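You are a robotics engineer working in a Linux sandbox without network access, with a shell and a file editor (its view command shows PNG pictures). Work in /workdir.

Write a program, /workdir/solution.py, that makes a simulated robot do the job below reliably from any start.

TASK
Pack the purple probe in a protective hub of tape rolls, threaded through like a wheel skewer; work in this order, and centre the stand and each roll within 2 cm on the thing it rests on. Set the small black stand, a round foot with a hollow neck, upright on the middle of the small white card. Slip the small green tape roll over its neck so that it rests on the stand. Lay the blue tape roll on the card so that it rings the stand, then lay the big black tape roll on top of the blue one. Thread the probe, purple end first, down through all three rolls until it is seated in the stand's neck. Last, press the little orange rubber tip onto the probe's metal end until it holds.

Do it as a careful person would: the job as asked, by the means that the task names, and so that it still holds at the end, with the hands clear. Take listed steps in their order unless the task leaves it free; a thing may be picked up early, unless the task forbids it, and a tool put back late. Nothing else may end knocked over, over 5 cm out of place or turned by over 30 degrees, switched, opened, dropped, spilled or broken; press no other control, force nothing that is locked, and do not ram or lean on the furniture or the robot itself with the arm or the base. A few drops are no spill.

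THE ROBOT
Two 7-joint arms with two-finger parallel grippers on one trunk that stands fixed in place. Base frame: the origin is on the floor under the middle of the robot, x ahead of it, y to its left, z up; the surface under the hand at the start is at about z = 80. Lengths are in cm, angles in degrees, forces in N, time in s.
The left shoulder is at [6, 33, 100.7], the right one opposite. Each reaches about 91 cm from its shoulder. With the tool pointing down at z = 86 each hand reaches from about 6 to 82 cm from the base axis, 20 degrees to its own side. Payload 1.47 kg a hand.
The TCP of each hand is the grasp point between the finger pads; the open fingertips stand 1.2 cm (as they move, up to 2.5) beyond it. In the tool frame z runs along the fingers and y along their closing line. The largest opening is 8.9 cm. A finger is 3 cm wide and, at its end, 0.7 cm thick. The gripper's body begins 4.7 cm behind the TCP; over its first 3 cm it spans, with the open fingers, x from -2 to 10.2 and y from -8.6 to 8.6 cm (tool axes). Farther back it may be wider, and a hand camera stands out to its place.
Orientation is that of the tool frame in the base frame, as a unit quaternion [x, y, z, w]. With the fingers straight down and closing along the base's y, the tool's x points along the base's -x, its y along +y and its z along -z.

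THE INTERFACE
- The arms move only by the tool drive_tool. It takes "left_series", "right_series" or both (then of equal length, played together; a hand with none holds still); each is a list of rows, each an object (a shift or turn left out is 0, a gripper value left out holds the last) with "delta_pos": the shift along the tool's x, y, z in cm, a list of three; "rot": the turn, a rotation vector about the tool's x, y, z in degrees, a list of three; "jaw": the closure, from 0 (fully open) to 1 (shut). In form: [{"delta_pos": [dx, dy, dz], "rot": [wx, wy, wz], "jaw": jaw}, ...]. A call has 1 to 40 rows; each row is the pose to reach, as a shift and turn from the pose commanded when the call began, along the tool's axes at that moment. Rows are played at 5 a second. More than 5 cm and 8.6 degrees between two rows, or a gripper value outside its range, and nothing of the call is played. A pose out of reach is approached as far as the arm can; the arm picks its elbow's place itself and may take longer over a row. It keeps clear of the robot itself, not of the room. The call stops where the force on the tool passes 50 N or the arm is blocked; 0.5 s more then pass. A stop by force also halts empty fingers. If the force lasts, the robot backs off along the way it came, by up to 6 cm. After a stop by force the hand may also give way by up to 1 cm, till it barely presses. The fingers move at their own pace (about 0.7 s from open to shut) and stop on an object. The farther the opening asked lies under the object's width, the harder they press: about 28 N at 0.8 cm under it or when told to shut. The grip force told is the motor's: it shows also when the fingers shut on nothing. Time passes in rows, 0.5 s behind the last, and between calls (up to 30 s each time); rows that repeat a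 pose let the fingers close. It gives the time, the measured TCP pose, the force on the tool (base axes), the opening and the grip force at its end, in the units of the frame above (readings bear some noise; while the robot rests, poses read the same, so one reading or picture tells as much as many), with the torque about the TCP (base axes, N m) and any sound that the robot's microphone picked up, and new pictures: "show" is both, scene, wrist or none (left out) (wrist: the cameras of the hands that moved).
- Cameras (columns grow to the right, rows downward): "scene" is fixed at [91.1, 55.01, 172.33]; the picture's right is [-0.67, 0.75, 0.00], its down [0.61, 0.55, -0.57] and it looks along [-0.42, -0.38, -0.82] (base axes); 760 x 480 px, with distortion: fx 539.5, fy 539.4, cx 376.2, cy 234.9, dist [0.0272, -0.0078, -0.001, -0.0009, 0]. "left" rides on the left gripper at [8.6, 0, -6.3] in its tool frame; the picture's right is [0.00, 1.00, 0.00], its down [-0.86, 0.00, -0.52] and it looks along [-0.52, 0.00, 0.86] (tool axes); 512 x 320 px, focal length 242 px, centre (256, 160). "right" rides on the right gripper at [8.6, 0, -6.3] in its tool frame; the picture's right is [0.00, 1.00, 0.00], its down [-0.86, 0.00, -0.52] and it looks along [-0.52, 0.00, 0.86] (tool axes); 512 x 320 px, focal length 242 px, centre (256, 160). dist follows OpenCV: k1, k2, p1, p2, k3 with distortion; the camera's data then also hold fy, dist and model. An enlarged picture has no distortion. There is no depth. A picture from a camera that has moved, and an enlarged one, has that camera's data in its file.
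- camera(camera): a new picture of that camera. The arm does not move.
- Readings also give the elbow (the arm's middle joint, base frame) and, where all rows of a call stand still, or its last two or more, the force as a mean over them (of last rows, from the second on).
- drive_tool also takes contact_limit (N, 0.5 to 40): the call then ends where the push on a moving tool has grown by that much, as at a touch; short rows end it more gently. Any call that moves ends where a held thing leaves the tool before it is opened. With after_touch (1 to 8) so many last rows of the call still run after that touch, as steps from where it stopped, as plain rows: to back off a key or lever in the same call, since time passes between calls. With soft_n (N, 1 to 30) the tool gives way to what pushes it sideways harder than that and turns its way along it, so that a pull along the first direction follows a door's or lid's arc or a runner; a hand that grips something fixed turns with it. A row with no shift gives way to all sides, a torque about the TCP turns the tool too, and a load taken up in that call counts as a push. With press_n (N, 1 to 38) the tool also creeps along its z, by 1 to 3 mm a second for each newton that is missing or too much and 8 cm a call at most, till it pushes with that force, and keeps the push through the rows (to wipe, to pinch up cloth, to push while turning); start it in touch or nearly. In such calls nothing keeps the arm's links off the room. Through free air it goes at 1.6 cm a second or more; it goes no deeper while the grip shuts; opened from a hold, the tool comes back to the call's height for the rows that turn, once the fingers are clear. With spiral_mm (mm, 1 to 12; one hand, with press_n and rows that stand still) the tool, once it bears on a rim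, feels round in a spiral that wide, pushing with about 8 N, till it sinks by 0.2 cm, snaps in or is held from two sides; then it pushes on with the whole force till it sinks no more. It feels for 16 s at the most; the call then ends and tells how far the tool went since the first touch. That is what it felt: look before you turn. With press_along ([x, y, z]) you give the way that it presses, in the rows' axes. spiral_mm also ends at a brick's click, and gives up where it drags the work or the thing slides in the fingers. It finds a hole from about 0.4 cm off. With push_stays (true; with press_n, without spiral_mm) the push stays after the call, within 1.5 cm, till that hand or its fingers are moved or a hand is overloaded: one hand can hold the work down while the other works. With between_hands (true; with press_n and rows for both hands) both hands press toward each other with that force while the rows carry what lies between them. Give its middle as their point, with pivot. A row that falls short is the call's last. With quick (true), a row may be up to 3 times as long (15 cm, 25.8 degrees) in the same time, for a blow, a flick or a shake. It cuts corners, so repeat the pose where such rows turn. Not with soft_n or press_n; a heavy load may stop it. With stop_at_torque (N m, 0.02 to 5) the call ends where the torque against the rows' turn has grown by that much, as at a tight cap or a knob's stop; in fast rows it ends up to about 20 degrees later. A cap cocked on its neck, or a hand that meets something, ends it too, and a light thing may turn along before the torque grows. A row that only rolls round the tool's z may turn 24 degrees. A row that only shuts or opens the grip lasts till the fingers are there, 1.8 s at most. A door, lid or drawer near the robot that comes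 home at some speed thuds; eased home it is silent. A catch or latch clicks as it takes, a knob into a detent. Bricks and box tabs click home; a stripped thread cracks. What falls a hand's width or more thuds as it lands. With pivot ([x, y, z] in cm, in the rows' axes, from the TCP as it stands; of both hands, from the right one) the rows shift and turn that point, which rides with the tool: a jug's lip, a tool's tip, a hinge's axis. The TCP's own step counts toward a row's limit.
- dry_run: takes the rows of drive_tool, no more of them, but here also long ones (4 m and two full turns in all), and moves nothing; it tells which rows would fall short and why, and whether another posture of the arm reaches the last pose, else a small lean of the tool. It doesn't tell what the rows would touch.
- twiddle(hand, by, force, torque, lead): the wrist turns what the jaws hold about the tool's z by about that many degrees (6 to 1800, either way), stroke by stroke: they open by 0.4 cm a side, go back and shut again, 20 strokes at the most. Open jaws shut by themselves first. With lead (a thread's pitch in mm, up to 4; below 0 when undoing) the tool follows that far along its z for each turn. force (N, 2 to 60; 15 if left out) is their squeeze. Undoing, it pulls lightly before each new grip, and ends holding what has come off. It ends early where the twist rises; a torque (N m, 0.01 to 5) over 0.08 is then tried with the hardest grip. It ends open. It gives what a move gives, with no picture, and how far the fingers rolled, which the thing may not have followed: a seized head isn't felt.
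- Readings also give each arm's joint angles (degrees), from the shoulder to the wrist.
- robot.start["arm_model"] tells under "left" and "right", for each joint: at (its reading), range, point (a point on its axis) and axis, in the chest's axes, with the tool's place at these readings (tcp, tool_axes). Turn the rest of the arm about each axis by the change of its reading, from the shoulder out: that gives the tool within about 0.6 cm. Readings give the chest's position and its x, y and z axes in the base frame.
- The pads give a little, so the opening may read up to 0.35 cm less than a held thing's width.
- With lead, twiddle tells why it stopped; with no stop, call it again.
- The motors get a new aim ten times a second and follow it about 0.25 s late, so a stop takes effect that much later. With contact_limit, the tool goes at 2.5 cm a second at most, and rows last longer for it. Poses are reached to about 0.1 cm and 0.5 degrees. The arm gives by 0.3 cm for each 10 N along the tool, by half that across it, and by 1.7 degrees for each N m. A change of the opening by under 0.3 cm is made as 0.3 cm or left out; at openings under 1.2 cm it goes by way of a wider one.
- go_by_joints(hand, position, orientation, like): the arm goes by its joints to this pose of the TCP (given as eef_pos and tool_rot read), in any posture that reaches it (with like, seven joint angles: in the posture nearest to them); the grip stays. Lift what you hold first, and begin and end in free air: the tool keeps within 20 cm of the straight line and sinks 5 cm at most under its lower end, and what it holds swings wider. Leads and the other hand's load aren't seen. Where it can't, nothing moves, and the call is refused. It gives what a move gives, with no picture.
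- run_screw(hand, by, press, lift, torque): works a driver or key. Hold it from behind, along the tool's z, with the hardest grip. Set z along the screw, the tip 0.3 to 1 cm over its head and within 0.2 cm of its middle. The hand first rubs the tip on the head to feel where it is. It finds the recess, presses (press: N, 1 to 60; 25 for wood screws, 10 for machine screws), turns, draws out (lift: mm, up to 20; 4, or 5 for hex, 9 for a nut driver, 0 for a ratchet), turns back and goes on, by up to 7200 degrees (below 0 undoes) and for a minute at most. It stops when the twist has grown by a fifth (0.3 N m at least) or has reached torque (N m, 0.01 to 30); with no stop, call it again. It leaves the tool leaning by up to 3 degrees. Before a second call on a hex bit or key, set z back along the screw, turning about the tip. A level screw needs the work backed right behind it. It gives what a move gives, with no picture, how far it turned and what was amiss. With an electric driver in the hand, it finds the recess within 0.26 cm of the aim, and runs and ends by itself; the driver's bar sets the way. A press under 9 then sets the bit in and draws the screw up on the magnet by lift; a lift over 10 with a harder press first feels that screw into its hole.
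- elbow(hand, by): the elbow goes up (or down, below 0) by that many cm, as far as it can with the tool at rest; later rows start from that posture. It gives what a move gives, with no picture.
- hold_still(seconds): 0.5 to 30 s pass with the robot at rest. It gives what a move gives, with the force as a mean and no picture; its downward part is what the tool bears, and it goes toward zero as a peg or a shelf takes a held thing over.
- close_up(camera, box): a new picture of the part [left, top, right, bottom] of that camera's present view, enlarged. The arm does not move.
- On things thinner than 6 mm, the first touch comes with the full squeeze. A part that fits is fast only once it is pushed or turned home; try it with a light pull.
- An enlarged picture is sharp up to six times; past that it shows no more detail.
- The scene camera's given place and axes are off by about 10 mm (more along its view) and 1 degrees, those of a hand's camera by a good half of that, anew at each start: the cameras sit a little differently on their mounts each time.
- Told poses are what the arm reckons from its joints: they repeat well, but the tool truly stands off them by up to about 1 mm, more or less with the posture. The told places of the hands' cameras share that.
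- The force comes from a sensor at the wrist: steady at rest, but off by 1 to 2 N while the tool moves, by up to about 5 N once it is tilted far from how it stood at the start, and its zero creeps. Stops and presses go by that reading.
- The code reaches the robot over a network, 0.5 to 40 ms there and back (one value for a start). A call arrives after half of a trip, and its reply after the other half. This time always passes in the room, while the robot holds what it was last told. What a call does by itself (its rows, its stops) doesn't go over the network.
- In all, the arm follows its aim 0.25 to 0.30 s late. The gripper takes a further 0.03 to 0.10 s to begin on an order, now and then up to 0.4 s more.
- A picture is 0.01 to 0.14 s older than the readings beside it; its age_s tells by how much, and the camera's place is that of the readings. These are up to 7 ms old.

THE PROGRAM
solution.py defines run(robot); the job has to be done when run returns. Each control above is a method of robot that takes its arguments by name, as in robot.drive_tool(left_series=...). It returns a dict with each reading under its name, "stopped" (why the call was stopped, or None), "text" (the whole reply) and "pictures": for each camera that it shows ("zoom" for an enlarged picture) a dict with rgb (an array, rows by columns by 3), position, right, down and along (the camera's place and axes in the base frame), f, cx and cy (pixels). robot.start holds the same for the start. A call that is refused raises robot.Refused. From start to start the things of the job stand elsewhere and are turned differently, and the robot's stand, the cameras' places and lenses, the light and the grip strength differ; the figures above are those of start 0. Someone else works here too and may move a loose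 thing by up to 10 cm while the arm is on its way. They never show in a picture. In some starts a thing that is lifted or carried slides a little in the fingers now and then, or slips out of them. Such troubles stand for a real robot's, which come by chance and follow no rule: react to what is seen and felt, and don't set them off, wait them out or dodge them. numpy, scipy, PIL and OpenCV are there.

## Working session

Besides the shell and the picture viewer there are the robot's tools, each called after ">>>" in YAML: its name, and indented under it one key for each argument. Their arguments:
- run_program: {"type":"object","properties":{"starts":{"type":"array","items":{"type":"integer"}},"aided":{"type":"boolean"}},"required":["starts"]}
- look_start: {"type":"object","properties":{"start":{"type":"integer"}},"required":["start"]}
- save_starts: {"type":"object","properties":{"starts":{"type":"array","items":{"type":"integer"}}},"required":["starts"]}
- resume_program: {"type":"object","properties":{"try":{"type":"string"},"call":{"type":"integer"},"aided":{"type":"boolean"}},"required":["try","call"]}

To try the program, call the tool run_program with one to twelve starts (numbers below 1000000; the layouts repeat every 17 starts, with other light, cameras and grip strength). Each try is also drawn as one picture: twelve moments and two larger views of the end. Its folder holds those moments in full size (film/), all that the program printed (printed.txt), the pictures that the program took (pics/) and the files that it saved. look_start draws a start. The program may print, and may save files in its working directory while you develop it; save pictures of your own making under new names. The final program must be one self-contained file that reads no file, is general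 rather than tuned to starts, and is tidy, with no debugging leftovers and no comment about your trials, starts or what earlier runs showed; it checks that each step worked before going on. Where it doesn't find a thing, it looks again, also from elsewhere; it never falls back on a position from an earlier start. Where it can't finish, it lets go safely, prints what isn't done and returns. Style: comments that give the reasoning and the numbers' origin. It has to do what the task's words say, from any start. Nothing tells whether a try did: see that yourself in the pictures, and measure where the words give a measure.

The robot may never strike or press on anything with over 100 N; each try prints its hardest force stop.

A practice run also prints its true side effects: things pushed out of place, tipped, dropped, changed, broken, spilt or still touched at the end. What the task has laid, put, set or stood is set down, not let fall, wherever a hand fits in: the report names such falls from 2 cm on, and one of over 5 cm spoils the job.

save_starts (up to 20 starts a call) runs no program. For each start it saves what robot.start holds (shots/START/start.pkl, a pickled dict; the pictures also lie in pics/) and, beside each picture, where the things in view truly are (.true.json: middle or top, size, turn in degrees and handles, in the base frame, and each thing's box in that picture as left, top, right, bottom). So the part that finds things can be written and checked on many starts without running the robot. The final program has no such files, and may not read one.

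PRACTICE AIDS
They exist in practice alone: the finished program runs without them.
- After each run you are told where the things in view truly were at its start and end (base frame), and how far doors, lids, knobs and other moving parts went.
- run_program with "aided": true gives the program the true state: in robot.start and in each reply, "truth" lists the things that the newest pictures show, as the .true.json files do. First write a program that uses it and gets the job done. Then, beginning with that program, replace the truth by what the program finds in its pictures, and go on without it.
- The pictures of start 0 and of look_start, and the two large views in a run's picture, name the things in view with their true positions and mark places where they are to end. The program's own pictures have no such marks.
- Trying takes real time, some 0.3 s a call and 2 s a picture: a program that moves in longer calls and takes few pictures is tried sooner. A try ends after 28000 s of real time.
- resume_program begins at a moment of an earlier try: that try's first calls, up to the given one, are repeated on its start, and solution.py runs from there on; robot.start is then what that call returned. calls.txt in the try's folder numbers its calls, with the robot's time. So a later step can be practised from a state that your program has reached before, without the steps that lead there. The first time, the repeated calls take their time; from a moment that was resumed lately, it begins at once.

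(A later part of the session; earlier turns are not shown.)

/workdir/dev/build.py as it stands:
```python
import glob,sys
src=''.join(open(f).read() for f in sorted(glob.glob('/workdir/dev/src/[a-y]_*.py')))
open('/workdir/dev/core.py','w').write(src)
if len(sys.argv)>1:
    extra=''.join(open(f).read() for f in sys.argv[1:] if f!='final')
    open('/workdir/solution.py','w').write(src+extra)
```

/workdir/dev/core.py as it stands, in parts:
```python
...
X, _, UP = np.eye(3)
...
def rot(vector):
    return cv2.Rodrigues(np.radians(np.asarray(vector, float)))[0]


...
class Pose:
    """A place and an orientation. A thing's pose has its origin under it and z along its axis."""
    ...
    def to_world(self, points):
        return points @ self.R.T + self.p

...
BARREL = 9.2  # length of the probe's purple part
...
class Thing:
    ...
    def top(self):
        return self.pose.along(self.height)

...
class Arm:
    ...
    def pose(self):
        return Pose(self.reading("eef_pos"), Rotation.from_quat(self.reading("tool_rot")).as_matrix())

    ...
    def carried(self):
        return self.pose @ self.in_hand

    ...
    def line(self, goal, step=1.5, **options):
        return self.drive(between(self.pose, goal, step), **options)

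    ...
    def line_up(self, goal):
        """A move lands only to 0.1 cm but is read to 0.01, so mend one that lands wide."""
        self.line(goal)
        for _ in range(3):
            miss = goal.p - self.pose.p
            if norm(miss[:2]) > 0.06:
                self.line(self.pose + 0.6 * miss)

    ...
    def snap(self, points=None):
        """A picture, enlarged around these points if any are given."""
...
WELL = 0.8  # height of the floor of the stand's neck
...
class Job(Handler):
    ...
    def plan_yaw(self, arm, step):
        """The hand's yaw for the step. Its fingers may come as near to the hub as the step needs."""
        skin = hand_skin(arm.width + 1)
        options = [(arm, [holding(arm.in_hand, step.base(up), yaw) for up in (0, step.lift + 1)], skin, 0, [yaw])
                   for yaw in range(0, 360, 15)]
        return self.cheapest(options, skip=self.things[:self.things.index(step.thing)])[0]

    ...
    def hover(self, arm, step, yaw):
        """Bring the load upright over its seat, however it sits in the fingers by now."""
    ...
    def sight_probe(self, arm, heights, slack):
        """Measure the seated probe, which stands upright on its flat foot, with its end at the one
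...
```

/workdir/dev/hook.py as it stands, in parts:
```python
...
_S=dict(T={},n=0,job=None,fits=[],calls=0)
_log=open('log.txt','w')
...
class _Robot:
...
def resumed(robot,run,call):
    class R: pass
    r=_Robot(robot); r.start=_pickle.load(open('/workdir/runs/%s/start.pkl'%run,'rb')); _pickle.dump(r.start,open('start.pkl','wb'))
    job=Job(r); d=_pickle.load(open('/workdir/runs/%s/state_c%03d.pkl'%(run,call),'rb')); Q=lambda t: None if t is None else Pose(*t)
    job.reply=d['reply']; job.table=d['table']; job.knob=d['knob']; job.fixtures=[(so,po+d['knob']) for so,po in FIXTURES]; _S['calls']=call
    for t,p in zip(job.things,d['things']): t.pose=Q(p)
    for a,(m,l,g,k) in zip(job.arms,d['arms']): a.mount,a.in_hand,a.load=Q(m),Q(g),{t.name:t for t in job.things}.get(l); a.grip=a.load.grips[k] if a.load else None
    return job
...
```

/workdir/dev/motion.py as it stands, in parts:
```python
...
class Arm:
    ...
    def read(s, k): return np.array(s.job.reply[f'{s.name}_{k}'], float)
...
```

>>> resume_program:
  try: "034_start117"
  call: 162
  aided: true

```text
start 117: the program ran to its end; ended at 601 s after 273 calls; force stops 0; side effects: probe/cap is still touched; picture: runs/035_start117/film.png
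truly, at the start (base frame, cm): probe stand middle [76.4, 7.5, 82.7], turned 11.0 degrees; test log card middle [50.7, 18.1, 80.0], turned 47.0 degrees; insulating tape middle [48.9, 3.0, 80.9], turned 66.0 degrees; masking tape middle [58.4, 36.5, 81.2], turned -29.0 degrees; duct tape middle [59.9, -44.7, 82.4], turned -157.0 degrees; touch probe middle [50.6, -15.0, 80.8], turned -90.0 degrees; probe stand well top [76.4, 7.5, 80.8], turned 11.0 degrees; plus jog button middle [74.2, 32.3, 85.6], slid to -0.0 (shut 0.0, open 0.4); rubber tip middle [68.0, -7.0, 81.1], turned -90.0 degrees; minus jog button middle [74.2, 36.3, 85.6], slid to -0.0 (shut 0.0, open 0.4); stop knob middle [79.3, 29.9, 87.9], slid to 0.0 (shut 0.0, open 0.8); sweep button middle [74.2, 40.7, 85.6], slid to -0.0 (shut 0.0, open 0.4)
truly, at the end (base frame, cm): probe stand middle [50.8, 17.9, 82.8], turned 23.0 degrees; test log card middle [50.8, 18.1, 80.0], turned 47.0 degrees; insulating tape middle [51.1, 17.8, 82.3], turned 62.0 degrees; masking tape middle [50.5, 18.2, 81.3], turned -30.0 degrees; duct tape middle [50.6, 18.2, 85.0], turned -152.0 degrees; touch probe middle [51.1, 17.7, 90.2], turned -26.0 degrees; probe stand well top [50.8, 17.9, 80.9], turned 23.0 degrees; rubber tip middle [51.4, 17.6, 96.7], turned -37.0 degrees; plus jog button middle [74.2, 32.3, 85.6], slid to -0.0 (shut 0.0, open 0.4); minus jog button middle [74.2, 36.3, 85.6], slid to -0.0 (shut 0.0, open 0.4); stop knob middle [79.3, 29.9, 87.9], slid to 0.0 (shut 0.0, open 0.8); sweep button middle [74.2, 40.7, 85.6], slid to -0.0 (shut 0.0, open 0.4); home button middle [74.2, 44.7, 85.6], slid to -0.0 (shut 0.0, open 0.4); angle dial middle [83.1, 35.7, 86.1], turned to 120.0 degrees (shut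 -120.0, open 120.0); speed dial middle [78.9, 42.3, 86.1], turned to 40.0 degrees (shut -40.0, open 40.0); go button middle [74.2, 48.7, 85.6], slid to -0.0 (shut 0.0, open 0.4)
truly, parts that move: plus jog button slides from 0 (shut) to 4 (open) mm: -0 at the start, -0 to -0 on the way, -0 at the end; minus jog button slides from 0 (shut) to 4 (open) mm: -0 at the start, -0 to -0 on the way, -0 at the end; stop knob slides from 0 (shut) to 8 (open) mm: 0 at the start, 0 to 0 on the way, 0 at the end; sweep button slides from 0 (shut) to 4 (open) mm: -0 at the start, -0 to -0 on the way, -0 at the end; home button slides from 0 (shut) to 4 (open) mm: -0 at the start, -0 to -0 on the way, -0 at the end; angle dial turns from -120 (shut) to 120 (open) degrees: 120 at the start, 120 to 120 on the way, 120 at the end; speed dial turns from -40 (shut) to 40 (open) degrees: 40 at the start, 40 to 40 on the way, 40 at the end; go button slides from 0 (shut) to 4 (open) mm: -0 at the start, -0 to -0 on the way, -0 at the end
drift [-0.    0.01] true [ 0.32 -0.02  6.5 ] tilt 3 3
16 est [0.12 0.02] sunk [0.68] drift [-0.03 -0.02] true [ 0.32 -0.02  6.5 ] tilt 3 3
17 est [-0.01 -0.08] sunk [0.7] drift [0.02 0.06] true [0.41 0.01 6.5 ] tilt 3 3
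18 est [0.12 0.02] sunk [0.66] drift [-0.05 -0.02] true [ 0.32 -0.02  6.5 ] tilt 3 3
19 est [-0.13  0.01] sunk [0.63] drift [-0.02  0.  ] true [ 0.32 -0.02  6.5 ] tilt 3 3
20 est [0.15 0.03] sunk [0.62] drift [0.02 0.05] true [ 0.32 -0.02  6.5 ] tilt 3 3
21 est [ 0.08 -0.06] sunk [0.68] drift [0.05 0.01] true [0.41 0.01 6.5 ] tilt 3 3
22 est [ 0.02 -0.07] sunk [0.62] drift [ 0.09 -0.01] true [ 0.32 -0.02  6.5 ] tilt 3 3
23 est [-0.03  0.09] sunk [0.6] drift [-0.02  0.03] true [ 0.32 -0.02  6.5 ] tilt 3 3
24 est [0.01 0.22] sunk [0.61] drift [-0.02 -0.04] true [ 0.32 -0.02  6.5 ] tilt 3 3
25 est [ 0.07 -0.13] sunk [0.65] drift [-0.01  0.02] true [0.29 0.08 6.5 ] tilt 3 3
26 est [0.   0.11] sunk [0.63] drift [0. 0.] true [ 0.32 -0.02  6.5 ] tilt 3 3
27 est [ 0.02 -0.16] sunk [0.64] drift [-0.02  0.04] true [ 0.32 -0.02  6.5 ] tilt 3 3
28 est [-0.06 -0.16] sunk [0.69] drift [ 0.01 -0.02] true [ 0.32 -0.02  6.5 ] tilt 3 3
29 est [0.19 0.15] sunk [0.6] drift [-0.01 -0.04] true [ 0.32 -0.02  6.5 ] tilt 3 3
30 est [0.11 0.08] sunk [0.61] drift [0.07 0.05] true [0.41 0.01 6.5 ] tilt 4 4
31 est [ 0.09 -0.13] sunk [0.66] drift [0.03 0.03] true [0.41 0.01 6.5 ] tilt 4 3
32 est [-0.03 -0.02] sunk [0.64] drift [-0.05 -0.04] true [0.39 0.1  6.4 ] tilt 3 3
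33 est [-0.05 -0.2 ] sunk [0.63] drift [0.02 0.06] true [ 0.32 -0.02  6.5 ] tilt 3 3
34 est [ 0.15 -0.08] sunk [0.69] drift [0.04 0.01] true [ 0.32 -0.02  6.5 ] tilt 3 3
35 est [-0.04 -0.04] sunk [0.65] drift [ 0.01 -0.02] true [ 0.32 -0.02  6.5 ] tilt 3 3
36 est [-0.12 -0.1 ] sunk [0.63] drift [0.  0.1] true [ 0.34 -0.12  6.5 ] tilt 3 3
37 est [0.09 0.08] sunk [0.62] drift [ 0.   -0.01] true [ 0.34 -0.12  6.4 ] tilt 3 3
38 est [-0.1  -0.13] sunk [0.63] drift [ 0.05 -0.04] true [ 0.32 -0.02  6.4 ] tilt 3 3
39 est [ 0.08 -0.09] sunk [0.63] drift [-0.06  0.  ] true [0.39 0.1  6.5 ] tilt 3 3
40 est [ 0.07 -0.15] sunk [0.7] drift [0.01 0.01] true [ 0.32 -0.02  6.4 ] tilt 3 3
41 est [ 0.13 -0.1 ] sunk [0.66] drift [-0.07  0.  ] true [ 0.32 -0.02  6.5 ] tilt 3 3
42 est [-0.   -0.08] sunk [0.62] drift [0.   0.02] true [0.41 0.01 6.5 ] tilt 3 3
43 est [-0.07  0.06] sunk [0.66] drift [ 0.08 -0.01] true [ 0.22 -0.04  6.5 ] tilt 3 3
44 est [ 0.12 -0.17] sunk [0.69] drift [0.04 0.06] true [0.41 0.01 6.5 ] tilt 3 3
```

```bash
cd /workdir/runs/035_start117; head -17 printed.txt; sed -n 1,60p log.txt | cut -c1-200
```

```text
0 est [ 0.06 -0.15] sunk [0.   1.04] drift [-0.04  0.11] true [ 0.03 -0.1   8.1 ] tilt 1 0
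1 est [ 0.02 -0.11] sunk [0.64] drift [0.02 0.03] true [ 0.03 -0.1   6.5 ] tilt 1 1
2 est [-0.02 -0.11] sunk [0.68] drift [-0.03  0.07] true [ 0.03 -0.1   6.5 ] tilt 1 1
3 est [-0.12  0.06] sunk [0.64] drift [ 0.01 -0.02] true [ 0.22 -0.04  6.5 ] tilt 1 2
4 est [-0.06 -0.05] sunk [0.61] drift [-0.05 -0.01] true [ 0.22 -0.04  6.4 ] tilt 2 2
5 est [0.07 0.01] sunk [0.58] drift [-0.01  0.04] true [ 0.32 -0.02  6.5 ] tilt 2 2
6 est [-0.17 -0.05] sunk [0.7] drift [0.01 0.09] true [ 0.22 -0.04  6.5 ] tilt 3 2
7 est [-0.1   0.11] sunk [0.56] drift [0.02 0.01] true [ 0.22 -0.04  6.5 ] tilt 2 2
8 est [ 0.12 -0.07] sunk [0.61] drift [-0.06  0.11] true [ 0.32 -0.02  6.5 ] tilt 3 3
9 est [ 0.12 -0.17] sunk [0.71] drift [-0.07 -0.02] true [0.41 0.01 6.4 ] tilt 3 3
10 est [ 0.01 -0.19] sunk [0.69] drift [-0.    0.05] true [0.41 0.01 6.5 ] tilt 3 3
11 est [ 0.02 -0.19] sunk [0.68] drift [-0.02  0.07] true [ 0.32 -0.02  6.5 ] tilt 3 3
12 est [-0.12 -0.02] sunk [0.63] drift [-0.04  0.04] true [ 0.32 -0.02  6.5 ] tilt 3 3
13 est [-0.08 -0.22] sunk [0.59] drift [-0.01  0.05] true [ 0.32 -0.02  6.5 ] tilt 3 3
14 est [-0.14 -0.08] sunk [0.69] drift [-0.01  0.05] true [ 0.22 -0.04  6.5 ] tilt 3 3
15 est [-0.05 -0.14] sunk [0.63] drift [-0.    0.01] true [ 0.32 -0.02  6.5 ] tilt 3 3
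16 est [0.12 0.02] sunk [0.68] drift [-0.03 -0.02] true [ 0.32 -0.02  6.5 ] tilt 3 3
 330.8 c162 > plan_yaw right 
 330.8 c162    -> 345
 335.2 c163     mv r 18  [50.49 17.83 98.93] w 1.56 F [ 0.4 -0.2 -0.1] J [ 31  45  42  59 -44  83 -97] 
 335.2 c164   fit v1 look_in_hand rubber tip q 0.98 [50.48 17.7  97.08] tilt 0.8 moved [-0.17 -0.08  0.06] ERR [-0.12 -0.1  -0.02] ttilt 1
 335.2 c165   fit v2 sight_probe probe q 0.95 [50.6  17.89 87.32] tilt 0.0 moved [-0.12  0.09  0.  ] ERR [-0.1  -0.01  0.02] ttilt 0
 335.2 c165   fit v2 sight_probe probe q 0.95 [50.6  17.89 87.32] tilt 0.0 moved [-0.12  0.09  0.  ] ERR [-0.1  -0.01  0.02] ttilt 0
 337.0 c166     mv r 4  [50.63 17.87 97.26] w 1.56 F [ 0.4 -0.2  0.2] J [ 30  45  42  61 -44  81 -96] 
 339.9 c168     mv r 11 contact=11 [50.62 17.99 96.64] w 1.56 F [ 0.3 -0.1  7.3] J [ 30  45  42  63 -44  79 -95] 
 341.9 c170     mv r 7 contact=18 [50.6  17.86 95.6 ] w 1.56 F [ 0.3 -0.2  3.6] J [ 30  46  42  64 -44  79 -95] 
 343.3 c171     mv r 4  [50.63 17.9  98.23] w 1.56 F [ 0.4  0.  -0.7] J [ 31  45  42  60 -44  82 -97] 
 343.3 c172   fit v5 sight_probe probe q 0.59 [50.56 17.91 87.32] tilt 0.0 moved [-0.04  0.03  0.  ] ERR [-0.14 -0.09 -2.58] ttilt 1
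 343.3 c172   fit v5 sight_probe probe q 0.62 [50.91 17.77 87.32] tilt 0.0 moved [ 0.32 -0.11  0.  ] ERR [ 0.21 -0.23 -2.58] ttilt 1
 344.8 c173     mv r 3  [50.92 17.82 97.25] w 1.56 F [ 0.4  0.  -0.6] J [ 31  46  41  60 -44  81 -96] 
 347.6 c175     mv r 11 contact=11 [50.95 17.84 96.  ] w 1.56 F [ 0.3 -0.2 -0.8] J [ 30  46  42  63 -44  79 -96] 
 349.1 c177     mv r 4  [50.88 17.84 98.49] w 1.56 F [ 0.3  0.  -0.8] J [ 32  46  41  58 -43  83 -97] 
 349.1 c178   fit v8 sight_probe probe q 0.59 [51.   17.77 87.32] tilt 0.0 moved [ 0.09 -0.    0.  ] ERR [ 0.1  -0.13 -2.78] ttilt 1
 349.1 c178   fit v8 sight_probe probe q 0.59 [51.   17.77 87.32] tilt 0.0 moved [0.09 0.   0.  ] ERR [ 0.1  -0.13 -2.78] ttilt 1
 350.7 c179     mv r 3  [50.86 17.8  97.12] w 1.56 F [ 0.  -0.2 -0.7] J [ 30  45  41  62 -43  80 -96] 
 353.5 c181     mv r 11 contact=11 [50.85 17.87 95.96] w 1.56 F [ 0.4 -0.1 -0.7] J [ 30  45  41  64 -44  78 -95] 
 354.9 c183     mv r 4  [50.87 17.84 98.35] w 1.56 F [ 0.5  0.1 -0.6] J [ 32  46  41  58 -43  83 -98] 
 354.9 c184   fit v11 sight_probe probe q 0.61 [51.21 17.67 87.32] tilt 0.0 moved [ 0.3 -0.1  0. ] ERR [ 0.31 -0.23 -2.68] ttilt 1
 354.9 c184   fit v11 sight_probe probe q 0.58 [51.21 17.67 87.32] tilt 0.0 moved [ 0.3  -0.11  0.  ] ERR [ 0.31 -0.23 -2.68] ttilt 1
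 356.4 c185     mv r 3  [51.13 17.89 97.23] w 1.56 F [-0.9 -0.2 -0.3] J [ 31  46  41  60 -43  81 -97] 
 359.3 c187     mv r 11 contact=11 [51.14 17.87 96.  ] w 1.56 F [-0.6 -0.3 -0.4] J [ 30  46  40  62 -43  79 -96] 
 360.7 c189     mv r 4  [51.12 17.86 98.34] w 1.56 F [ 0.5 -0.1 -0.8] J [ 32  45  40  59 -43  82 -98] 
 360.7 c190   fit v14 sight_probe probe q 0.56 [51.4  17.72 87.32] tilt 0.0 moved [0.18 0.05 0.  ] ERR [ 0.3  -0.18 -2.68] ttilt 2
 360.7 c190   fit v14 sight_probe probe q 0.54 [51.4  17.73 87.32] tilt 0.1 moved [0.19 0.06 0.  ] ERR [ 0.3  -0.17 -2.68] ttilt 2
 362.3 c191     mv r 3  [51.15 17.79 97.29] w 1.56 F [-0.2  0.7 -0.8] J [ 30  46  43  60 -45  82 -96] 
 365.1 c193     mv r 11 contact=11 [51.1  17.79 96.03] w 1.56 F [ 0.2 -0.1 -0.6] J [ 30  47  43  62 -45  80 -96] 
 366.5 c195     mv r 4  [51.16 17.72 98.46] w 1.56 F [ 0.1 -0.1 -0.7] J [ 30  46  43  59 -44  82 -97] 
 366.5 c196   fit v17 sight_probe probe q 0.60 [51.17 17.72 87.32] tilt 0.0 moved [-0.04  0.05  0.  ] ERR [ 0.07 -0.08 -2.88] ttilt 2
 366.5 c196   fit v17 sight_probe probe q 0.53 [51.53 17.55 87.32] tilt 0.0 moved [ 0.32 -0.12  0.  ] ERR [ 0.43 -0.25 -2.88] ttilt 2
 368.1 c197     mv r 3  [51.29 17.81 97.28] w 1.56 F [-0.6  0.3 -0.2] J [ 30  46  43  60 -45  82 -97] 
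 371.1 c199     mv r 11 contact=11 [51.29 17.85 96.06] w 1.56 F [-0.6  0.1 -0.3] J [ 30  47  42  61 -45  80 -96] 
 372.5 c201     mv r 4  [51.31 17.8  98.46] w 1.56 F [ 0.3 -0.1 -0.7] J [ 31  46  42  58 -44  83 -98] 
 372.5 c202   fit v20 sight_probe probe q 0.54 [51.21 17.76 87.32] tilt 0.0 moved [0.   0.09 0.  ] ERR [ 0.11 -0.14 -2.78] ttilt 2
 372.5 c202   fit v20 sight_probe probe q 0.54 [51.21 17.76 87.32] tilt 0.0 moved [0.   0.09 0.  ] ERR [ 0.11 -0.14 -2.78] ttilt 2
 374.1 c203     mv r 3  [51.05 17.79 97.22] w 1.56 F [ 0.6  0.1 -0.6] J [ 30  46  43  61 -44  81 -96] 
 376.9 c205     mv r 11 contact=11 [51.08 17.87 95.94] w 1.56 F [ 0.5 -0.1 -0.6] J [ 30  46  42  62 -45  80 -95] 
 378.3 c207     mv r 4  [51.02 17.75 98.39] w 1.56 F [ 0.6 -0.1 -0.8] J [ 31  46  42  59 -44  82 -97] 
 378.3 c208   fit v23 sight_probe probe q 0.53 [51.25 17.58 87.32] tilt 0.0 moved [ 0.03 -0.09  0.  ] ERR [ 0.35 -0.22 -2.78] ttilt 2
 378.3 c208   fit v23 sight_probe probe q 0.52 [51.25 17.58 87.32] tilt 0.0 moved [ 0.03 -0.09  0.  ] ERR [ 0.35 -0.22 -2.78] ttilt 2
 379.9 c209     mv r 3  [51.16 17.94 97.27] w 1.56 F [ 0.5 -0.1 -0.7] J [ 31  46  42  60 -44  81 -97] 
 382.7 c211     mv r 11 contact=11 [51.18 17.94 96.08] w 1.56 F [ 0.5 -0.1 -0.6] J [ 30  46  42  61 -44  80 -96] 
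 384.1 c213     mv r 4  [51.2  17.98 98.39] w 1.56 F [ 0.3  0.  -0.8] J [ 32  47  41  57 -44  84 -98] 
 384.1 c214   fit v26 sight_probe probe q 0.53 [51.41 17.7  87.32] tilt 0.0 moved [0.2  0.03 0.  ] ERR [ 0.41 -0.3  -2.78] ttilt 2
 384.1 c214   fit v26 sight_probe probe q 0.54 [51.41 17.7  87.32] tilt 0.0 moved [0.19 0.03 0.  ] ERR [ 0.41 -0.3  -2.78] ttilt 2
 385.7 c215     mv r 3  [51.33 17.69 97.3 ] w 1.56 F [ 0.2  0.2 -0.6] J [ 30  46  42  61 -44  80 -97] 
 388.8 c217     mv r 11 contact=11 [51.3  17.81 96.03] w 1.56 F [-1.   0.3 -0.2] J [ 31  46  41  62 -44  80 -96] 
 390.3 c219     mv r 4  [51.37 17.61 98.53] w 1.56 F [ 0.4  0.  -0.8] J [ 31  45  41  59 -43  82 -98] 
 390.3 c220   fit v29 sight_probe probe q 0.53 [51.28 17.62 87.32] tilt 0.0 moved [ 0.07 -0.05  0.  ] ERR [ 0.18 -0.08 -2.88] ttilt 3
 390.3 c220   fit v29 sight_probe probe q 0.55 [51.28 17.61 87.32] tilt 0.0 moved [ 0.06 -0.06  0.  ] ERR [ 0.18 -0.09 -2.88] ttilt 3
 391.9 c221     mv r 3  [51.32 17.61 97.16] w 1.56 F [ 0.6  0.1 -0.6] J [ 30  46  41  60 -43  81 -97] 
 394.7 c223     mv r 11 contact=11 [51.25 17.61 95.93] w 1.56 F [ 0.1  1.5 -1.1] J [ 30  46  41  63 -44  79 -96] 
 396.1 c225     mv r 4  [51.36 17.64 98.4 ] w 1.56 F [ 0.2  0.4 -0.5] J [ 32  46  41  58 -43  83 -98] 
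 396.1 c226   fit v32 sight_probe probe q 0.57 [51.21 17.58 87.32] tilt 0.0 moved [-0.   -0.09  0.  ] ERR [ 0.11 -0.12 -2.78] ttilt 3
 396.1 c226   fit v32 sight_probe probe q 0.53 [51.57 17.41 87.32] tilt 0.0 moved [ 0.36 -0.26  0.  ] ERR [ 0.47 -0.29 -2.78] ttilt 3
 397.7 c227     mv r 3  [51.18 17.62 97.2 ] w 1.56 F [ 0.4 -0.1 -0.6] J [ 30  45  41  62 -43  80 -97] 
 400.5 c229     mv r 11 contact=11 [51.19 17.67 95.95] w 1.56 F [ 0.4  0.  -0.5] J [ 30  46  41  63 -43  79 -96] 
 401.9 c231     mv r 4  [51.16 17.6  98.44] w 1.56 F [ 0.8  0.4 -0.6] J [ 31  45  40  59 -43  82 -98] 
```

```bash
cd /workdir/dev; echo 0 > counter; cat > x_peck.py <<'EOF'
RUN,CALL='034_start117',162
def run(robot):
    k=int(open('/workdir/dev/counter').read())
    try: open('/workdir/dev/counter','w').write(str(k+1))
    except Exception as e: print(e); import os,re; k=int(re.findall(r'(\d+)_start',os.getcwd())[-1])
    job=resumed(robot,RUN,CALL); out=[]
    arm=[a for a in job.arms if a.load][0]; step=job.steps[-1]; probe=job.probe
    try:
        yaw=job.plan_yaw(arm,step); end=job.table+0.1+WELL+probe.height
        job.hover(arm,step,yaw); held=arm.in_hand; lev=rot([0,0,yaw]); R=arm.pose.R
        plan=[(0,0,f) for f in (9,11,11,13,15,18,22)] if k%5==0 else [(*(r*rot([0,0,90*(k%5)])@X)[:2],20) for r in (.35,.3,.25,.2,.15,.1,.05,0)]
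        for x,y,f in plan:
            job.sight_probe(arm,[end],0.7)
            arm.line_up(Pose(probe.top()+0.5*UP+lev@np.r_[x,y,0]-R@held.p,R))
            before=arm.pose; m=(arm.carried.p-probe.top())@lev
            arm.snap(np.vstack([arm.carried.to_world(job.tip.points),probe.pose.to_world(probe.points[probe.points[:,2]>BARREL-1])]))
            T=dict(_S['T'])
            arm.line(arm.pose+-3.5*UP,step=0.15,contact_limit=f); sunk=end-arm.carried.p[2]
            print(f,'est',m[:2],'sunk %.2f'%sunk,'drift',((arm.pose.p-before.p)@lev)[:2],'true',((np.array(T['rubber tip']['centre'])-T['touch probe']['centre'])@lev)[:2],'tilt',T['rubber tip'].get('tilt'),T['touch probe'].get('tilt'))
            if sunk>0.5: break
            arm.line(Pose(before.p+0.8*UP,R))
    finally:
        _pickle.dump(_S['fits'],open('fits.pkl','wb')); _log.close()
EOF
python3 build.py hook.py x_peck.py
```

```text
(no output)
```

>>> resume_program:
  try: "034_start117"
  call: 162
  aided: true

```text
start 117: the program ran to its end; ended at 364 s after 26 calls; force stops 0; side effects: probe/cap is still touched; picture: runs/036_start117/film.png
truly, at the start (base frame, cm): probe stand middle [76.4, 7.5, 82.7], turned 11.0 degrees; test log card middle [50.7, 18.1, 80.0], turned 47.0 degrees; insulating tape middle [48.9, 3.0, 80.9], turned 66.0 degrees; masking tape middle [58.4, 36.5, 81.2], turned -29.0 degrees; duct tape middle [59.9, -44.7, 82.4], turned -157.0 degrees; touch probe middle [50.6, -15.0, 80.8], turned -90.0 degrees; probe stand well top [76.4, 7.5, 80.8], turned 11.0 degrees; plus jog button middle [74.2, 32.3, 85.6], slid to -0.0 (shut 0.0, open 0.4); rubber tip middle [68.0, -7.0, 81.1], turned -90.0 degrees; minus jog button middle [74.2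, 36.3, 85.6], slid to -0.0 (shut 0.0, open 0.4); stop knob middle [79.3, 29.9, 87.9], slid to 0.0 (shut 0.0, open 0.8); sweep button middle [74.2, 40.7, 85.6], slid to -0.0 (shut 0.0, open 0.4)
truly, at the end (base frame, cm): probe stand middle [50.8, 17.9, 82.8], turned 23.0 degrees; test log card middle [50.8, 18.1, 80.0], turned 47.0 degrees; insulating tape middle [51.1, 17.8, 82.3], turned 62.0 degrees; masking tape middle [50.5, 18.2, 81.3], turned -30.0 degrees; duct tape middle [50.6, 18.2, 85.0], turned -152.0 degrees; touch probe middle [50.9, 18.0, 87.3], turned -26.0 degrees; probe stand well top [50.8, 17.9, 80.9], turned 23.0 degrees; rubber tip middle [50.8, 18.1, 93.8], turned -37.0 degrees; plus jog button middle [74.2, 32.3, 85.6], slid to -0.0 (shut 0.0, open 0.4); minus jog button middle [74.2, 36.3, 85.6], slid to -0.0 (shut 0.0, open 0.4); stop knob middle [79.3, 29.9, 87.9], slid to 0.0 (shut 0.0, open 0.8); sweep button middle [74.2, 40.7, 85.6], slid to -0.0 (shut 0.0, open 0.4); home button middle [74.2, 44.7, 85.6], slid to -0.0 (shut 0.0, open 0.4); angle dial middle [83.1, 35.7, 86.1], turned to 120.0 degrees (shut -120.0, open 120.0); speed dial middle [78.9, 42.3, 86.1], turned to 40.0 degrees (shut -40.0, open 40.0); go button middle [74.2, 48.7, 85.6], slid to -0.0 (shut 0.0, open 0.4)
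truly, parts that move: plus jog button slides from 0 (shut) to 4 (open) mm: -0 at the start, -0 to -0 on the way, -0 at the end; minus jog button slides from 0 (shut) to 4 (open) mm: -0 at the start, -0 to -0 on the way, -0 at the end; stop knob slides from 0 (shut) to 8 (open) mm: 0 at the start, 0 to 0 on the way, 0 at the end; sweep button slides from 0 (shut) to 4 (open) mm: -0 at the start, -0 to -0 on the way, -0 at the end; meter switch turns from 0 (shut) to 60 (open) degrees: 60 at the start, 60 to 60 on the way, 60 at the end; tare button slides from 0 (shut) to 4 (open) mm: -0 at the start, -0 to -0 on the way, -0 at the end; log button slides from 0 (shut) to 4 (open) mm: -0 at the start, -0 to -0 on the way, -0 at the end; clear button slides from 0 (shut) to 4 (open) mm: -0 at the start, -0 to -0 on the way, -0 at the end
9 est [0.01 0.04] sunk -0.05 drift [-0.02  0.06] true [-0.03  0.1 ] tilt 1 0
11 est [0.03 0.03] sunk -0.02 drift [ 0.07 -0.  ] true [0.07 0.12] tilt 1 0
11 est [ 0.06 -0.01] sunk -0.05 drift [-0.03  0.11] true [0.07 0.12] tilt 1 0
13 est [0.03 0.04] sunk 0.98 drift [0.01 0.02] true [0.07 0.12] tilt 1 0
```

>>> resume_program:
  try: "034_start117"
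  call: 162
  aided: true

```text
start 117: the program crashed; ended at 334 s after 2 calls; force stops 0; side effects: none; picture: runs/037_start117/film.png
truly, at the start (base frame, cm): probe stand middle [76.4, 7.5, 82.7], turned 11.0 degrees; test log card middle [50.7, 18.1, 80.0], turned 47.0 degrees; insulating tape middle [48.9, 3.0, 80.9], turned 66.0 degrees; masking tape middle [58.4, 36.5, 81.2], turned -29.0 degrees; duct tape middle [59.9, -44.7, 82.4], turned -157.0 degrees; touch probe middle [50.6, -15.0, 80.8], turned -90.0 degrees; probe stand well top [76.4, 7.5, 80.8], turned 11.0 degrees; plus jog button middle [74.2, 32.3, 85.6], slid to -0.0 (shut 0.0, open 0.4); rubber tip middle [68.0, -7.0, 81.1], turned -90.0 degrees; minus jog button middle [74.2, 36.3, 85.6], slid to -0.0 (shut 0.0, open 0.4); stop knob middle [79.3, 29.9, 87.9], slid to 0.0 (shut 0.0, open 0.8); sweep button middle [74.2, 40.7, 85.6], slid to -0.0 (shut 0.0, open 0.4)
truly, at the end (base frame, cm): probe stand middle [50.8, 17.9, 82.8], turned 23.0 degrees; test log card middle [50.8, 18.1, 80.0], turned 47.0 degrees; masking tape middle [50.4, 18.2, 81.3], turned -30.0 degrees; duct tape middle [50.6, 18.2, 85.0], turned -152.0 degrees; touch probe middle [50.7, 17.9, 87.3], turned -26.0 degrees; rubber tip middle [64.1, 1.0, 80.8], turned -167.0 degrees; meter switch middle [76.3, -21.7, 85.7], turned to 60.0 degrees (shut 0.0, open 60.0); turntable middle [90.4, 5.0, 90.9], turned to 90.0 degrees (shut 0.0, open 90.0); tare button middle [77.5, -26.3, 85.2], slid to -0.0 (shut 0.0, open 0.4); force plate middle [92.2, 5.0, 93.7], slid to -0.0 (shut 0.0, open 0.0); white bar middle [92.2, 5.0, 95.0], turned -90.0 degrees; log button middle [73.7, -28.5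, 85.2], slid to -0.0 (shut 0.0, open 0.4); clear button middle [77.5, -30.7, 85.2], slid to -0.0 (shut 0.0, open 0.4); stop knob middle [79.3, 29.9, 87.9], slid to 0.0 (shut 0.0, open 0.8); plus jog button middle [74.2, 32.3, 85.6], slid to -0.0 (shut 0.0, open 0.4); unit dial middle [76.3, -35.3, 85.7], turned to -40.0 degrees (shut -40.0, open 40.0)
truly, parts that move: plus jog button slides from 0 (shut) to 4 (open) mm: -0 at the start, -0 to -0 on the way, -0 at the end; minus jog button slides from 0 (shut) to 4 (open) mm: -0 at the start, -0 to -0 on the way, -0 at the end; stop knob slides from 0 (shut) to 8 (open) mm: 0 at the start, 0 to 0 on the way, 0 at the end; sweep button slides from 0 (shut) to 4 (open) mm: -0 at the start, -0 to -0 on the way, -0 at the end; meter switch turns from 0 (shut) to 60 (open) degrees: 60 at the start, 60 to 60 on the way, 60 at the end; tare button slides from 0 (shut) to 4 (open) mm: -0 at the start, -0 to -0 on the way, -0 at the end; log button slides from 0 (shut) to 4 (open) mm: -0 at the start, -0 to -0 on the way, -0 at the end; clear button slides from 0 (shut) to 4 (open) mm: -0 at the start, -0 to -0 on the way, -0 at the end
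Traceback (most recent call last):
  File "solution.py", line 1696, in run
    job.hover(arm,step,yaw); held=arm.in_hand; lev=rot([0,0,yaw]); R=arm.pose.R
    ~~~~~~~~~^^^^^^^^^^^^^^
  File "solution.py", line 1419, in hover
    self.travel(arm, holding(arm.in_hand, base, yaw))
    ~~~~~~~~~~~^^^^^^^^^^^^^^^^^^^^^^^^^^^^^^^^^^^^^^
  File "solution.py", line 898, in travel
    if path is None or not arm.drive(path) or norm(arm.pose.p - goal.p) > 1:
                           ~~~~~~~~~^^^^^^
  File "solution.py", line 720, in drive
    self.check_load()
    ~~~~~~~~~~~~~~~^^
  File "solution.py", line 761, in check_load
    raise Setback(f"the {thing.name} slipped out of the fingers")
<run_path>.Setback: the rubber tip slipped out of the fingers
```

>>> resume_program:
  try: "034_start117"
  call: 162
  aided: true

```text
start 117: the program ran to its end; ended at 386 s after 37 calls; force stops 0; side effects: probe/cap is still touched; picture: runs/038_start117/film.png
truly, at the start (base frame, cm): probe stand middle [76.4, 7.5, 82.7], turned 11.0 degrees; test log card middle [50.7, 18.1, 80.0], turned 47.0 degrees; insulating tape middle [48.9, 3.0, 80.9], turned 66.0 degrees; masking tape middle [58.4, 36.5, 81.2], turned -29.0 degrees; duct tape middle [59.9, -44.7, 82.4], turned -157.0 degrees; touch probe middle [50.6, -15.0, 80.8], turned -90.0 degrees; probe stand well top [76.4, 7.5, 80.8], turned 11.0 degrees; plus jog button middle [74.2, 32.3, 85.6], slid to -0.0 (shut 0.0, open 0.4); rubber tip middle [68.0, -7.0, 81.1], turned -90.0 degrees; minus jog button middle [74.2, 36.3, 85.6], slid to -0.0 (shut 0.0, open 0.4); stop knob middle [79.3, 29.9, 87.9], slid to 0.0 (shut 0.0, open 0.8); sweep button middle [74.2, 40.7, 85.6], slid to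 -0.0 (shut 0.0, open 0.4)
truly, at the end (base frame, cm): probe stand middle [50.8, 18.0, 82.8], turned 23.0 degrees; test log card middle [50.8, 18.1, 80.0], turned 47.0 degrees; insulating tape middle [51.1, 17.8, 82.3], turned 62.0 degrees; masking tape middle [50.5, 18.2, 81.3], turned -30.0 degrees; duct tape middle [50.6, 18.2, 85.0], turned -152.0 degrees; touch probe middle [50.8, 18.1, 87.3], turned -26.0 degrees; probe stand well top [50.8, 18.0, 80.9], turned 23.0 degrees; rubber tip middle [50.7, 18.3, 93.8], turned -37.0 degrees; plus jog button middle [74.2, 32.3, 85.6], slid to -0.0 (shut 0.0, open 0.4); minus jog button middle [74.2, 36.3, 85.6], slid to -0.0 (shut 0.0, open 0.4); stop knob middle [79.3, 29.9, 87.9], slid to 0.0 (shut 0.0, open 0.8); sweep button middle [74.2, 40.7, 85.6], slid to -0.0 (shut 0.0, open 0.4); home button middle [74.2, 44.7, 85.6], slid to -0.0 (shut 0.0, open 0.4); angle dial middle [83.1, 35.7, 86.1], turned to 120.0 degrees (shut -120.0, open 120.0); speed dial middle [78.9, 42.3, 86.1], turned to 40.0 degrees (shut -40.0, open 40.0); go button middle [74.2, 48.7, 85.6], slid to -0.0 (shut 0.0, open 0.4)
truly, parts that move: plus jog button slides from 0 (shut) to 4 (open) mm: -0 at the start, -0 to -0 on the way, -0 at the end; minus jog button slides from 0 (shut) to 4 (open) mm: -0 at the start, -0 to -0 on the way, -0 at the end; stop knob slides from 0 (shut) to 8 (open) mm: 0 at the start, 0 to 0 on the way, 0 at the end; sweep button slides from 0 (shut) to 4 (open) mm: -0 at the start, -0 to -0 on the way, -0 at the end; meter switch turns from 0 (shut) to 60 (open) degrees: 60 at the start, 60 to 60 on the way, 60 at the end; tare button slides from 0 (shut) to 4 (open) mm: -0 at the start, -0 to -0 on the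 way, -0 at the end; log button slides from 0 (shut) to 4 (open) mm: -0 at the start, -0 to -0 on the way, -0 at the end; clear button slides from 0 (shut) to 4 (open) mm: -0 at the start, -0 to -0 on the way, -0 at the end
20 est [-0.36  0.03] sunk -0.05 drift [0.13 0.15] true [-0.34  0.12] tilt 1 0
20 est [-0.3   0.03] sunk 0.00 drift [0.07 0.17] true [-0.24  0.14] tilt 1 0
20 est [-0.27  0.04] sunk 0.10 drift [0.02 0.1 ] true [-0.24  0.14] tilt 3 0
20 est [-0.23  0.01] sunk 0.11 drift [0.07 0.09] true [-0.32  0.02] tilt 3 0
20 est [-0.18  0.01] sunk 0.10 drift [0.12 0.26] true [-0.22  0.04] tilt 3 0
20 est [-0.05  0.03] sunk 0.10 drift [0.04 0.13] true [-0.12  0.07] tilt 3 0
20 est [-0.03 -0.04] sunk 1.09 drift [-0.02  0.18] true [-0.1  -0.03] tilt 3 0
```

>>> resume_program:
  try: "034_start117"
  call: 162
  aided: true

```text
start 117: the program ran to its end; ended at 372 s after 27 calls; force stops 0; side effects: probe/cap is still touched; picture: runs/039_start117/film.png
truly, at the start (base frame, cm): probe stand middle [76.4, 7.5, 82.7], turned 11.0 degrees; test log card middle [50.7, 18.1, 80.0], turned 47.0 degrees; insulating tape middle [48.9, 3.0, 80.9], turned 66.0 degrees; masking tape middle [58.4, 36.5, 81.2], turned -29.0 degrees; duct tape middle [59.9, -44.7, 82.4], turned -157.0 degrees; touch probe middle [50.6, -15.0, 80.8], turned -90.0 degrees; probe stand well top [76.4, 7.5, 80.8], turned 11.0 degrees; plus jog button middle [74.2, 32.3, 85.6], slid to -0.0 (shut 0.0, open 0.4); rubber tip middle [68.0, -7.0, 81.1], turned -90.0 degrees; minus jog button middle [74.2, 36.3, 85.6], slid to -0.0 (shut 0.0, open 0.4); stop knob middle [79.3, 29.9, 87.9], slid to 0.0 (shut 0.0, open 0.8); sweep button middle [74.2, 40.7, 85.6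], slid to -0.0 (shut 0.0, open 0.4)
truly, at the end (base frame, cm): probe stand middle [50.8, 18.0, 82.8], turned 23.0 degrees; test log card middle [50.8, 18.1, 80.0], turned 47.0 degrees; insulating tape middle [51.1, 17.8, 82.3], turned 62.0 degrees; masking tape middle [50.5, 18.2, 81.3], turned -30.0 degrees; duct tape middle [50.6, 18.2, 85.0], turned -152.0 degrees; touch probe middle [50.8, 18.0, 87.3], turned -26.0 degrees; probe stand well top [50.8, 18.0, 80.9], turned 23.0 degrees; rubber tip middle [50.7, 18.1, 93.8], turned -37.0 degrees; plus jog button middle [74.2, 32.3, 85.6], slid to -0.0 (shut 0.0, open 0.4); minus jog button middle [74.2, 36.3, 85.6], slid to -0.0 (shut 0.0, open 0.4); stop knob middle [79.3, 29.9, 87.9], slid to 0.0 (shut 0.0, open 0.8); sweep button middle [74.2, 40.7, 85.6], slid to -0.0 (shut 0.0, open 0.4); home button middle [74.2, 44.7, 85.6], slid to -0.0 (shut 0.0, open 0.4); angle dial middle [83.1, 35.7, 86.1], turned to 120.0 degrees (shut -120.0, open 120.0); speed dial middle [78.9, 42.3, 86.1], turned to 40.0 degrees (shut -40.0, open 40.0); go button middle [74.2, 48.7, 85.6], slid to -0.0 (shut 0.0, open 0.4)
truly, parts that move: plus jog button slides from 0 (shut) to 4 (open) mm: -0 at the start, -0 to -0 on the way, -0 at the end; minus jog button slides from 0 (shut) to 4 (open) mm: -0 at the start, -0 to -0 on the way, -0 at the end; stop knob slides from 0 (shut) to 8 (open) mm: 0 at the start, 0 to 0 on the way, 0 at the end; sweep button slides from 0 (shut) to 4 (open) mm: -0 at the start, -0 to -0 on the way, -0 at the end; meter switch turns from 0 (shut) to 60 (open) degrees: 60 at the start, 60 to 60 on the way, 60 at the end; tare button slides from 0 (shut) to 4 (open) mm: -0 at the start, -0 to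 -0 on the way, -0 at the end; log button slides from 0 (shut) to 4 (open) mm: -0 at the start, -0 to -0 on the way, -0 at the end; clear button slides from 0 (shut) to 4 (open) mm: -0 at the start, -0 to -0 on the way, -0 at the end
20 est [ 0.02 -0.34] sunk -0.02 drift [0.07 0.35] true [-0.04 -0.22] tilt 1 0
20 est [-0.03 -0.31] sunk 0.01 drift [0.1  0.18] true [-0.04 -0.22] tilt 1 0
20 est [ 0.05 -0.27] sunk -0.01 drift [0.03 0.33] true [ 0.05 -0.19] tilt 1 0
20 est [-0.03 -0.23] sunk 0.04 drift [0.1  0.36] true [-0.07 -0.12] tilt 1 0
20 est [-0.06 -0.11] sunk 1.26 drift [0.08 0.15] true [-0.17 -0.15] tilt 1 0
```

>>> resume_program:
  try: "034_start117"
  call: 162
  aided: true

```text
start 117: the program ran to its end; ended at 357 s after 16 calls; force stops 0; side effects: probe/cap is still touched; picture: runs/040_start117/film.png
truly, at the start (base frame, cm): probe stand middle [76.4, 7.5, 82.7], turned 11.0 degrees; test log card middle [50.7, 18.1, 80.0], turned 47.0 degrees; insulating tape middle [48.9, 3.0, 80.9], turned 66.0 degrees; masking tape middle [58.4, 36.5, 81.2], turned -29.0 degrees; duct tape middle [59.9, -44.7, 82.4], turned -157.0 degrees; touch probe middle [50.6, -15.0, 80.8], turned -90.0 degrees; probe stand well top [76.4, 7.5, 80.8], turned 11.0 degrees; plus jog button middle [74.2, 32.3, 85.6], slid to -0.0 (shut 0.0, open 0.4); rubber tip middle [68.0, -7.0, 81.1], turned -90.0 degrees; minus jog button middle [74.2, 36.3, 85.6], slid to -0.0 (shut 0.0, open 0.4); stop knob middle [79.3, 29.9, 87.9], slid to 0.0 (shut 0.0, open 0.8); sweep button middle [74.2, 40.7, 85.6], slid to -0.0 (shut 0.0, open 0.4)
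truly, at the end (base frame, cm): probe stand middle [50.8, 18.0, 82.8], turned 23.0 degrees; test log card middle [50.8, 18.1, 80.0], turned 47.0 degrees; insulating tape middle [51.1, 17.8, 82.3], turned 62.0 degrees; masking tape middle [50.5, 18.2, 81.3], turned -30.0 degrees; duct tape middle [50.6, 18.2, 85.0], turned -152.0 degrees; touch probe middle [50.8, 18.0, 87.3], turned -26.0 degrees; probe stand well top [50.8, 18.0, 80.9], turned 23.0 degrees; rubber tip middle [51.1, 17.9, 93.8], turned -37.0 degrees; plus jog button middle [74.2, 32.3, 85.6], slid to -0.0 (shut 0.0, open 0.4); minus jog button middle [74.2, 36.3, 85.6], slid to -0.0 (shut 0.0, open 0.4); stop knob middle [79.3, 29.9, 87.9], slid to 0.0 (shut 0.0, open 0.8); sweep button middle [74.2, 40.7, 85.6], slid to -0.0 (shut 0.0, open 0.4); home button middle [74.2, 44.7, 85.6], slid to -0.0 (shut 0.0, open 0.4); angle dial middle [83.1, 35.7, 86.1], turned to 120.0 degrees (shut -120.0, open 120.0); speed dial middle [78.9, 42.3, 86.1], turned to 40.0 degrees (shut -40.0, open 40.0); go button middle [74.2, 48.7, 85.6], slid to -0.0 (shut 0.0, open 0.4)
truly, parts that move: plus jog button slides from 0 (shut) to 4 (open) mm: -0 at the start, -0 to -0 on the way, -0 at the end; minus jog button slides from 0 (shut) to 4 (open) mm: -0 at the start, -0 to -0 on the way, -0 at the end; stop knob slides from 0 (shut) to 8 (open) mm: 0 at the start, 0 to 0 on the way, 0 at the end; sweep button slides from 0 (shut) to 4 (open) mm: -0 at the start, -0 to -0 on the way, -0 at the end; meter switch turns from 0 (shut) to 60 (open) degrees: 60 at the start, 60 to 60 on the way, 60 at the end; tare button slides from 0 (shut) to 4 (open) mm: -0 at the start, -0 to -0 on the way, -0 at the end; log button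 slides from 0 (shut) to 4 (open) mm: -0 at the start, -0 to -0 on the way, -0 at the end; clear button slides from 0 (shut) to 4 (open) mm: -0 at the start, -0 to -0 on the way, -0 at the end
20 est [ 0.39 -0.02] sunk 0.07 drift [0.1  0.11] true [0.39 0.1 ] tilt 1 0
20 est [ 0.31 -0.05] sunk 0.09 drift [0.06 0.18] true [0.29 0.08] tilt 6 0
20 est [ 0.23 -0.02] sunk 1.06 drift [0.16 0.06] true [0.19 0.05] tilt 6 0
```

```bash
cd /workdir; grep -l "spiral" runs/*/log.txt runs/*/calls.txt runs/*/printed.txt dev/*.py 2>/dev/null | head -20; grep -h "spiral" runs/*/log.txt | cut -c1-260 | head
```

```text
runs/022_start20/log.txt
runs/022_start21/log.txt
runs/022_start22/log.txt
runs/022_start24/log.txt
runs/022_start26/log.txt
runs/022_start20/printed.txt
runs/022_start21/printed.txt
runs/022_start22/printed.txt
runs/022_start24/printed.txt
runs/022_start26/printed.txt
dev/hook.py
dev/x_twist.py
 343.7 c183     mv r 3 press_n=12 spiral_=4 [40.21 -3.5  96.4 ] w 1.57 F [0.5 0.  8.3] J [ -4  -2  45 119   0  64 -33] 
 373.5 c198     mv r 3 press_n=12 spiral_=4 [40.21 -3.14 96.34] w 1.57 F [0.2 0.1 7.5] J [  0   2  44 115  -8  70 -27] 
 397.6 c212     mv r 3 press_n=12 spiral_=4 [40.58 -3.03 95.55] w 1.57 F [-0.4  0.1  3.1] J [  2   5  43 114 -10  70 -26] stopped in row 3 (right hand): it sank and bears again, or is held from two sides; the commanded pos
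 356.6 c188     mv r 3 press_n=12 spiral_=4 [46.44  4.46 96.43] w 1.55 F [0.2 0.  7.2] J [  3  25  49  94 -18  73  41] 
 372.4 c202     mv r 3 press_n=12 spiral_=4 [46.68  4.57 95.57] w 1.55 F [-0.1 -0.1  2.1] J [  5  26  46  92 -17  73  39] stopped in row 3 (right hand): it sank and bears again, or is held from two sides; the commanded pos
 293.4 c157     mv r 3 press_n=12 spiral_=4 [51.46  3.43 96.36] w 1.56 F [ 0.2 -0.3  8.9] J [ 11  26  35  89 -15  70 -26] 
 282.4 c153     mv r 3 press_n=12 spiral_=4 [41.43 -2.71 96.22] w 1.56 F [0.5 0.2 6.8] J [ -3   1  44 117  -2  64 -32] 
 345.2 c173     mv r 3 press_n=12 spiral_=4 [44.9  10.11 96.42] w 1.57 F [0.2 0.4 7.3] J [ 18  28  40  86 -19  74 -14] 
 377.7 c190     mv r 3 press_n=12 spiral_=4 [45.05 10.34 96.42] w 1.57 F [0.1 0.4 7.3] J [ 20  29  38  85 -18  75 -15] 
```

```bash
cd /workdir; cat dev/x_twist.py; for s in 20 21 22 24 26; do cut -c1-330 runs/022_start$s/printed.txt | tail -14; done
```

```text
def start_tip(self, arm, step):
    probe, yaw = self.probe, self.plan_yaw(arm, step)
    self.hover(arm, step, yaw)
    self.sight_probe(arm, [self.table + self.card.height + WELL + probe.height], 0.7)
    k=int(self.robot.start['left_eef_pos'][0]*100)
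    rng=np.random.default_rng(k)
    for i in range(10):
        off=(0.13 if i<2 else 0)*rot([0,0,rng.uniform(0,360)])[0]
        arm.line_up(holding(arm.in_hand, probe.top() + 0.5 * UP+off, yaw))
        touched = not arm.line(arm.pose + -3.5 * UP, step=0.15, contact_limit=11)
        self.look_in_hand(arm)
        if touched and arm.carried.p[2] < probe.top()[2] - SPIGOT / 2:
            print('go',i,'in at once'); return
        if (i+k)%2: 
            self.reply=self.robot.drive_tool(**{arm.name+'_series':[{}]*3},press_n=12,spiral_mm=4,press_along=(-UP@arm.pose.R).tolist()); v='spiral'
            _p(self.reply['text'][:400]); arm.check_load()
        else:
            here=arm.pose; c=arm.carried.p
            path=[Pose(c-d*UP,rot([0,0,a]))@(here+-c) for d,a in zip(np.r_[0.1,0.2,np.linspace(0.25,2.0,26)],np.r_[0,0,np.abs((np.arange(26)*7+21)%56-28)-7])]
            arm.drive(path,contact_limit=12); v='twist'
        self.look_in_hand(arm)
        ok=arm.carried.p[2] < probe.top()[2] - SPIGOT / 2
        print('go',i,v,'IN' if ok else 'no','%.2f'%(probe.top()[2]-arm.carried.p[2]),'tilt %.1f'%angle(arm.carried.axis,UP))
        if ok: return
        self.sight_probe(arm, [arm.carried.p[2] if touched else probe.top()[2]], 0.3)
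        arm.line(arm.pose + (probe.top()[2] + 0.5 - arm.carried.p[2]) * UP)
    raise Setback("the rubber tip does not go onto the probe")
Job.start_tip=start_tip
the stand slipped out of the fingers; trying again
set the stand on the card: done
slip the green roll over its neck: done
lay the blue roll round the stand: done
lay the black roll on the blue one: done
seat the probe in the neck: done
go 0 spiral no 0.15 tilt 3.4
go 1 twist no -0.02 tilt 2.4
go 2 spiral no 0.11 tilt 1.6
go 3 twist no -0.07 tilt 0.5
go 4 spiral IN 0.86 tilt 1.1
press the rubber tip onto the probe: done
All steps are done.
set the stand on the card: done
slip the green roll over its neck: done
the blue roll slipped out of the fingers; trying again
lay the blue roll round the stand: not yet
lay the black roll on the blue one: done
seat the probe in the neck: done
go 0 spiral no 0.03 tilt 1.3
go 1 twist no 0.02 tilt 1.4
go 2 spiral IN 0.90 tilt 1.5
press the rubber tip onto the probe: done
All steps are done.
set the stand on the card: done
slip the green roll over its neck: done
lay the blue roll round the stand: done
lay the black roll on the blue one: done
seat the probe in the neck: done
go 0 spiral no 0.08 tilt 0.6
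go 1 twist no 0.05 tilt 1.2
go 2 in at once
press the rubber tip onto the probe: done
All steps are done.
set the stand on the card: done
slip the green roll over its neck: done
lay the blue roll round the stand: done
lay the black roll on the blue one: done
seat the probe in the neck: done
go 0 spiral no 0.21 tilt 5.4
go 1 in at once
press the rubber tip onto the probe: done
All steps are done.
set the stand on the card: done
slip the green roll over its neck: done
lay the blue roll round the stand: done
lay the black roll on the blue one: done
seat the probe in the neck: done
go 0 spiral no 0.18 tilt 0.7
go 1 twist no -0.01 tilt 1.3
go 2 spiral no 0.13 tilt 2.9
go 3 twist IN 0.80 tilt 1.1
press the rubber tip onto the probe: done
All steps are done.
```

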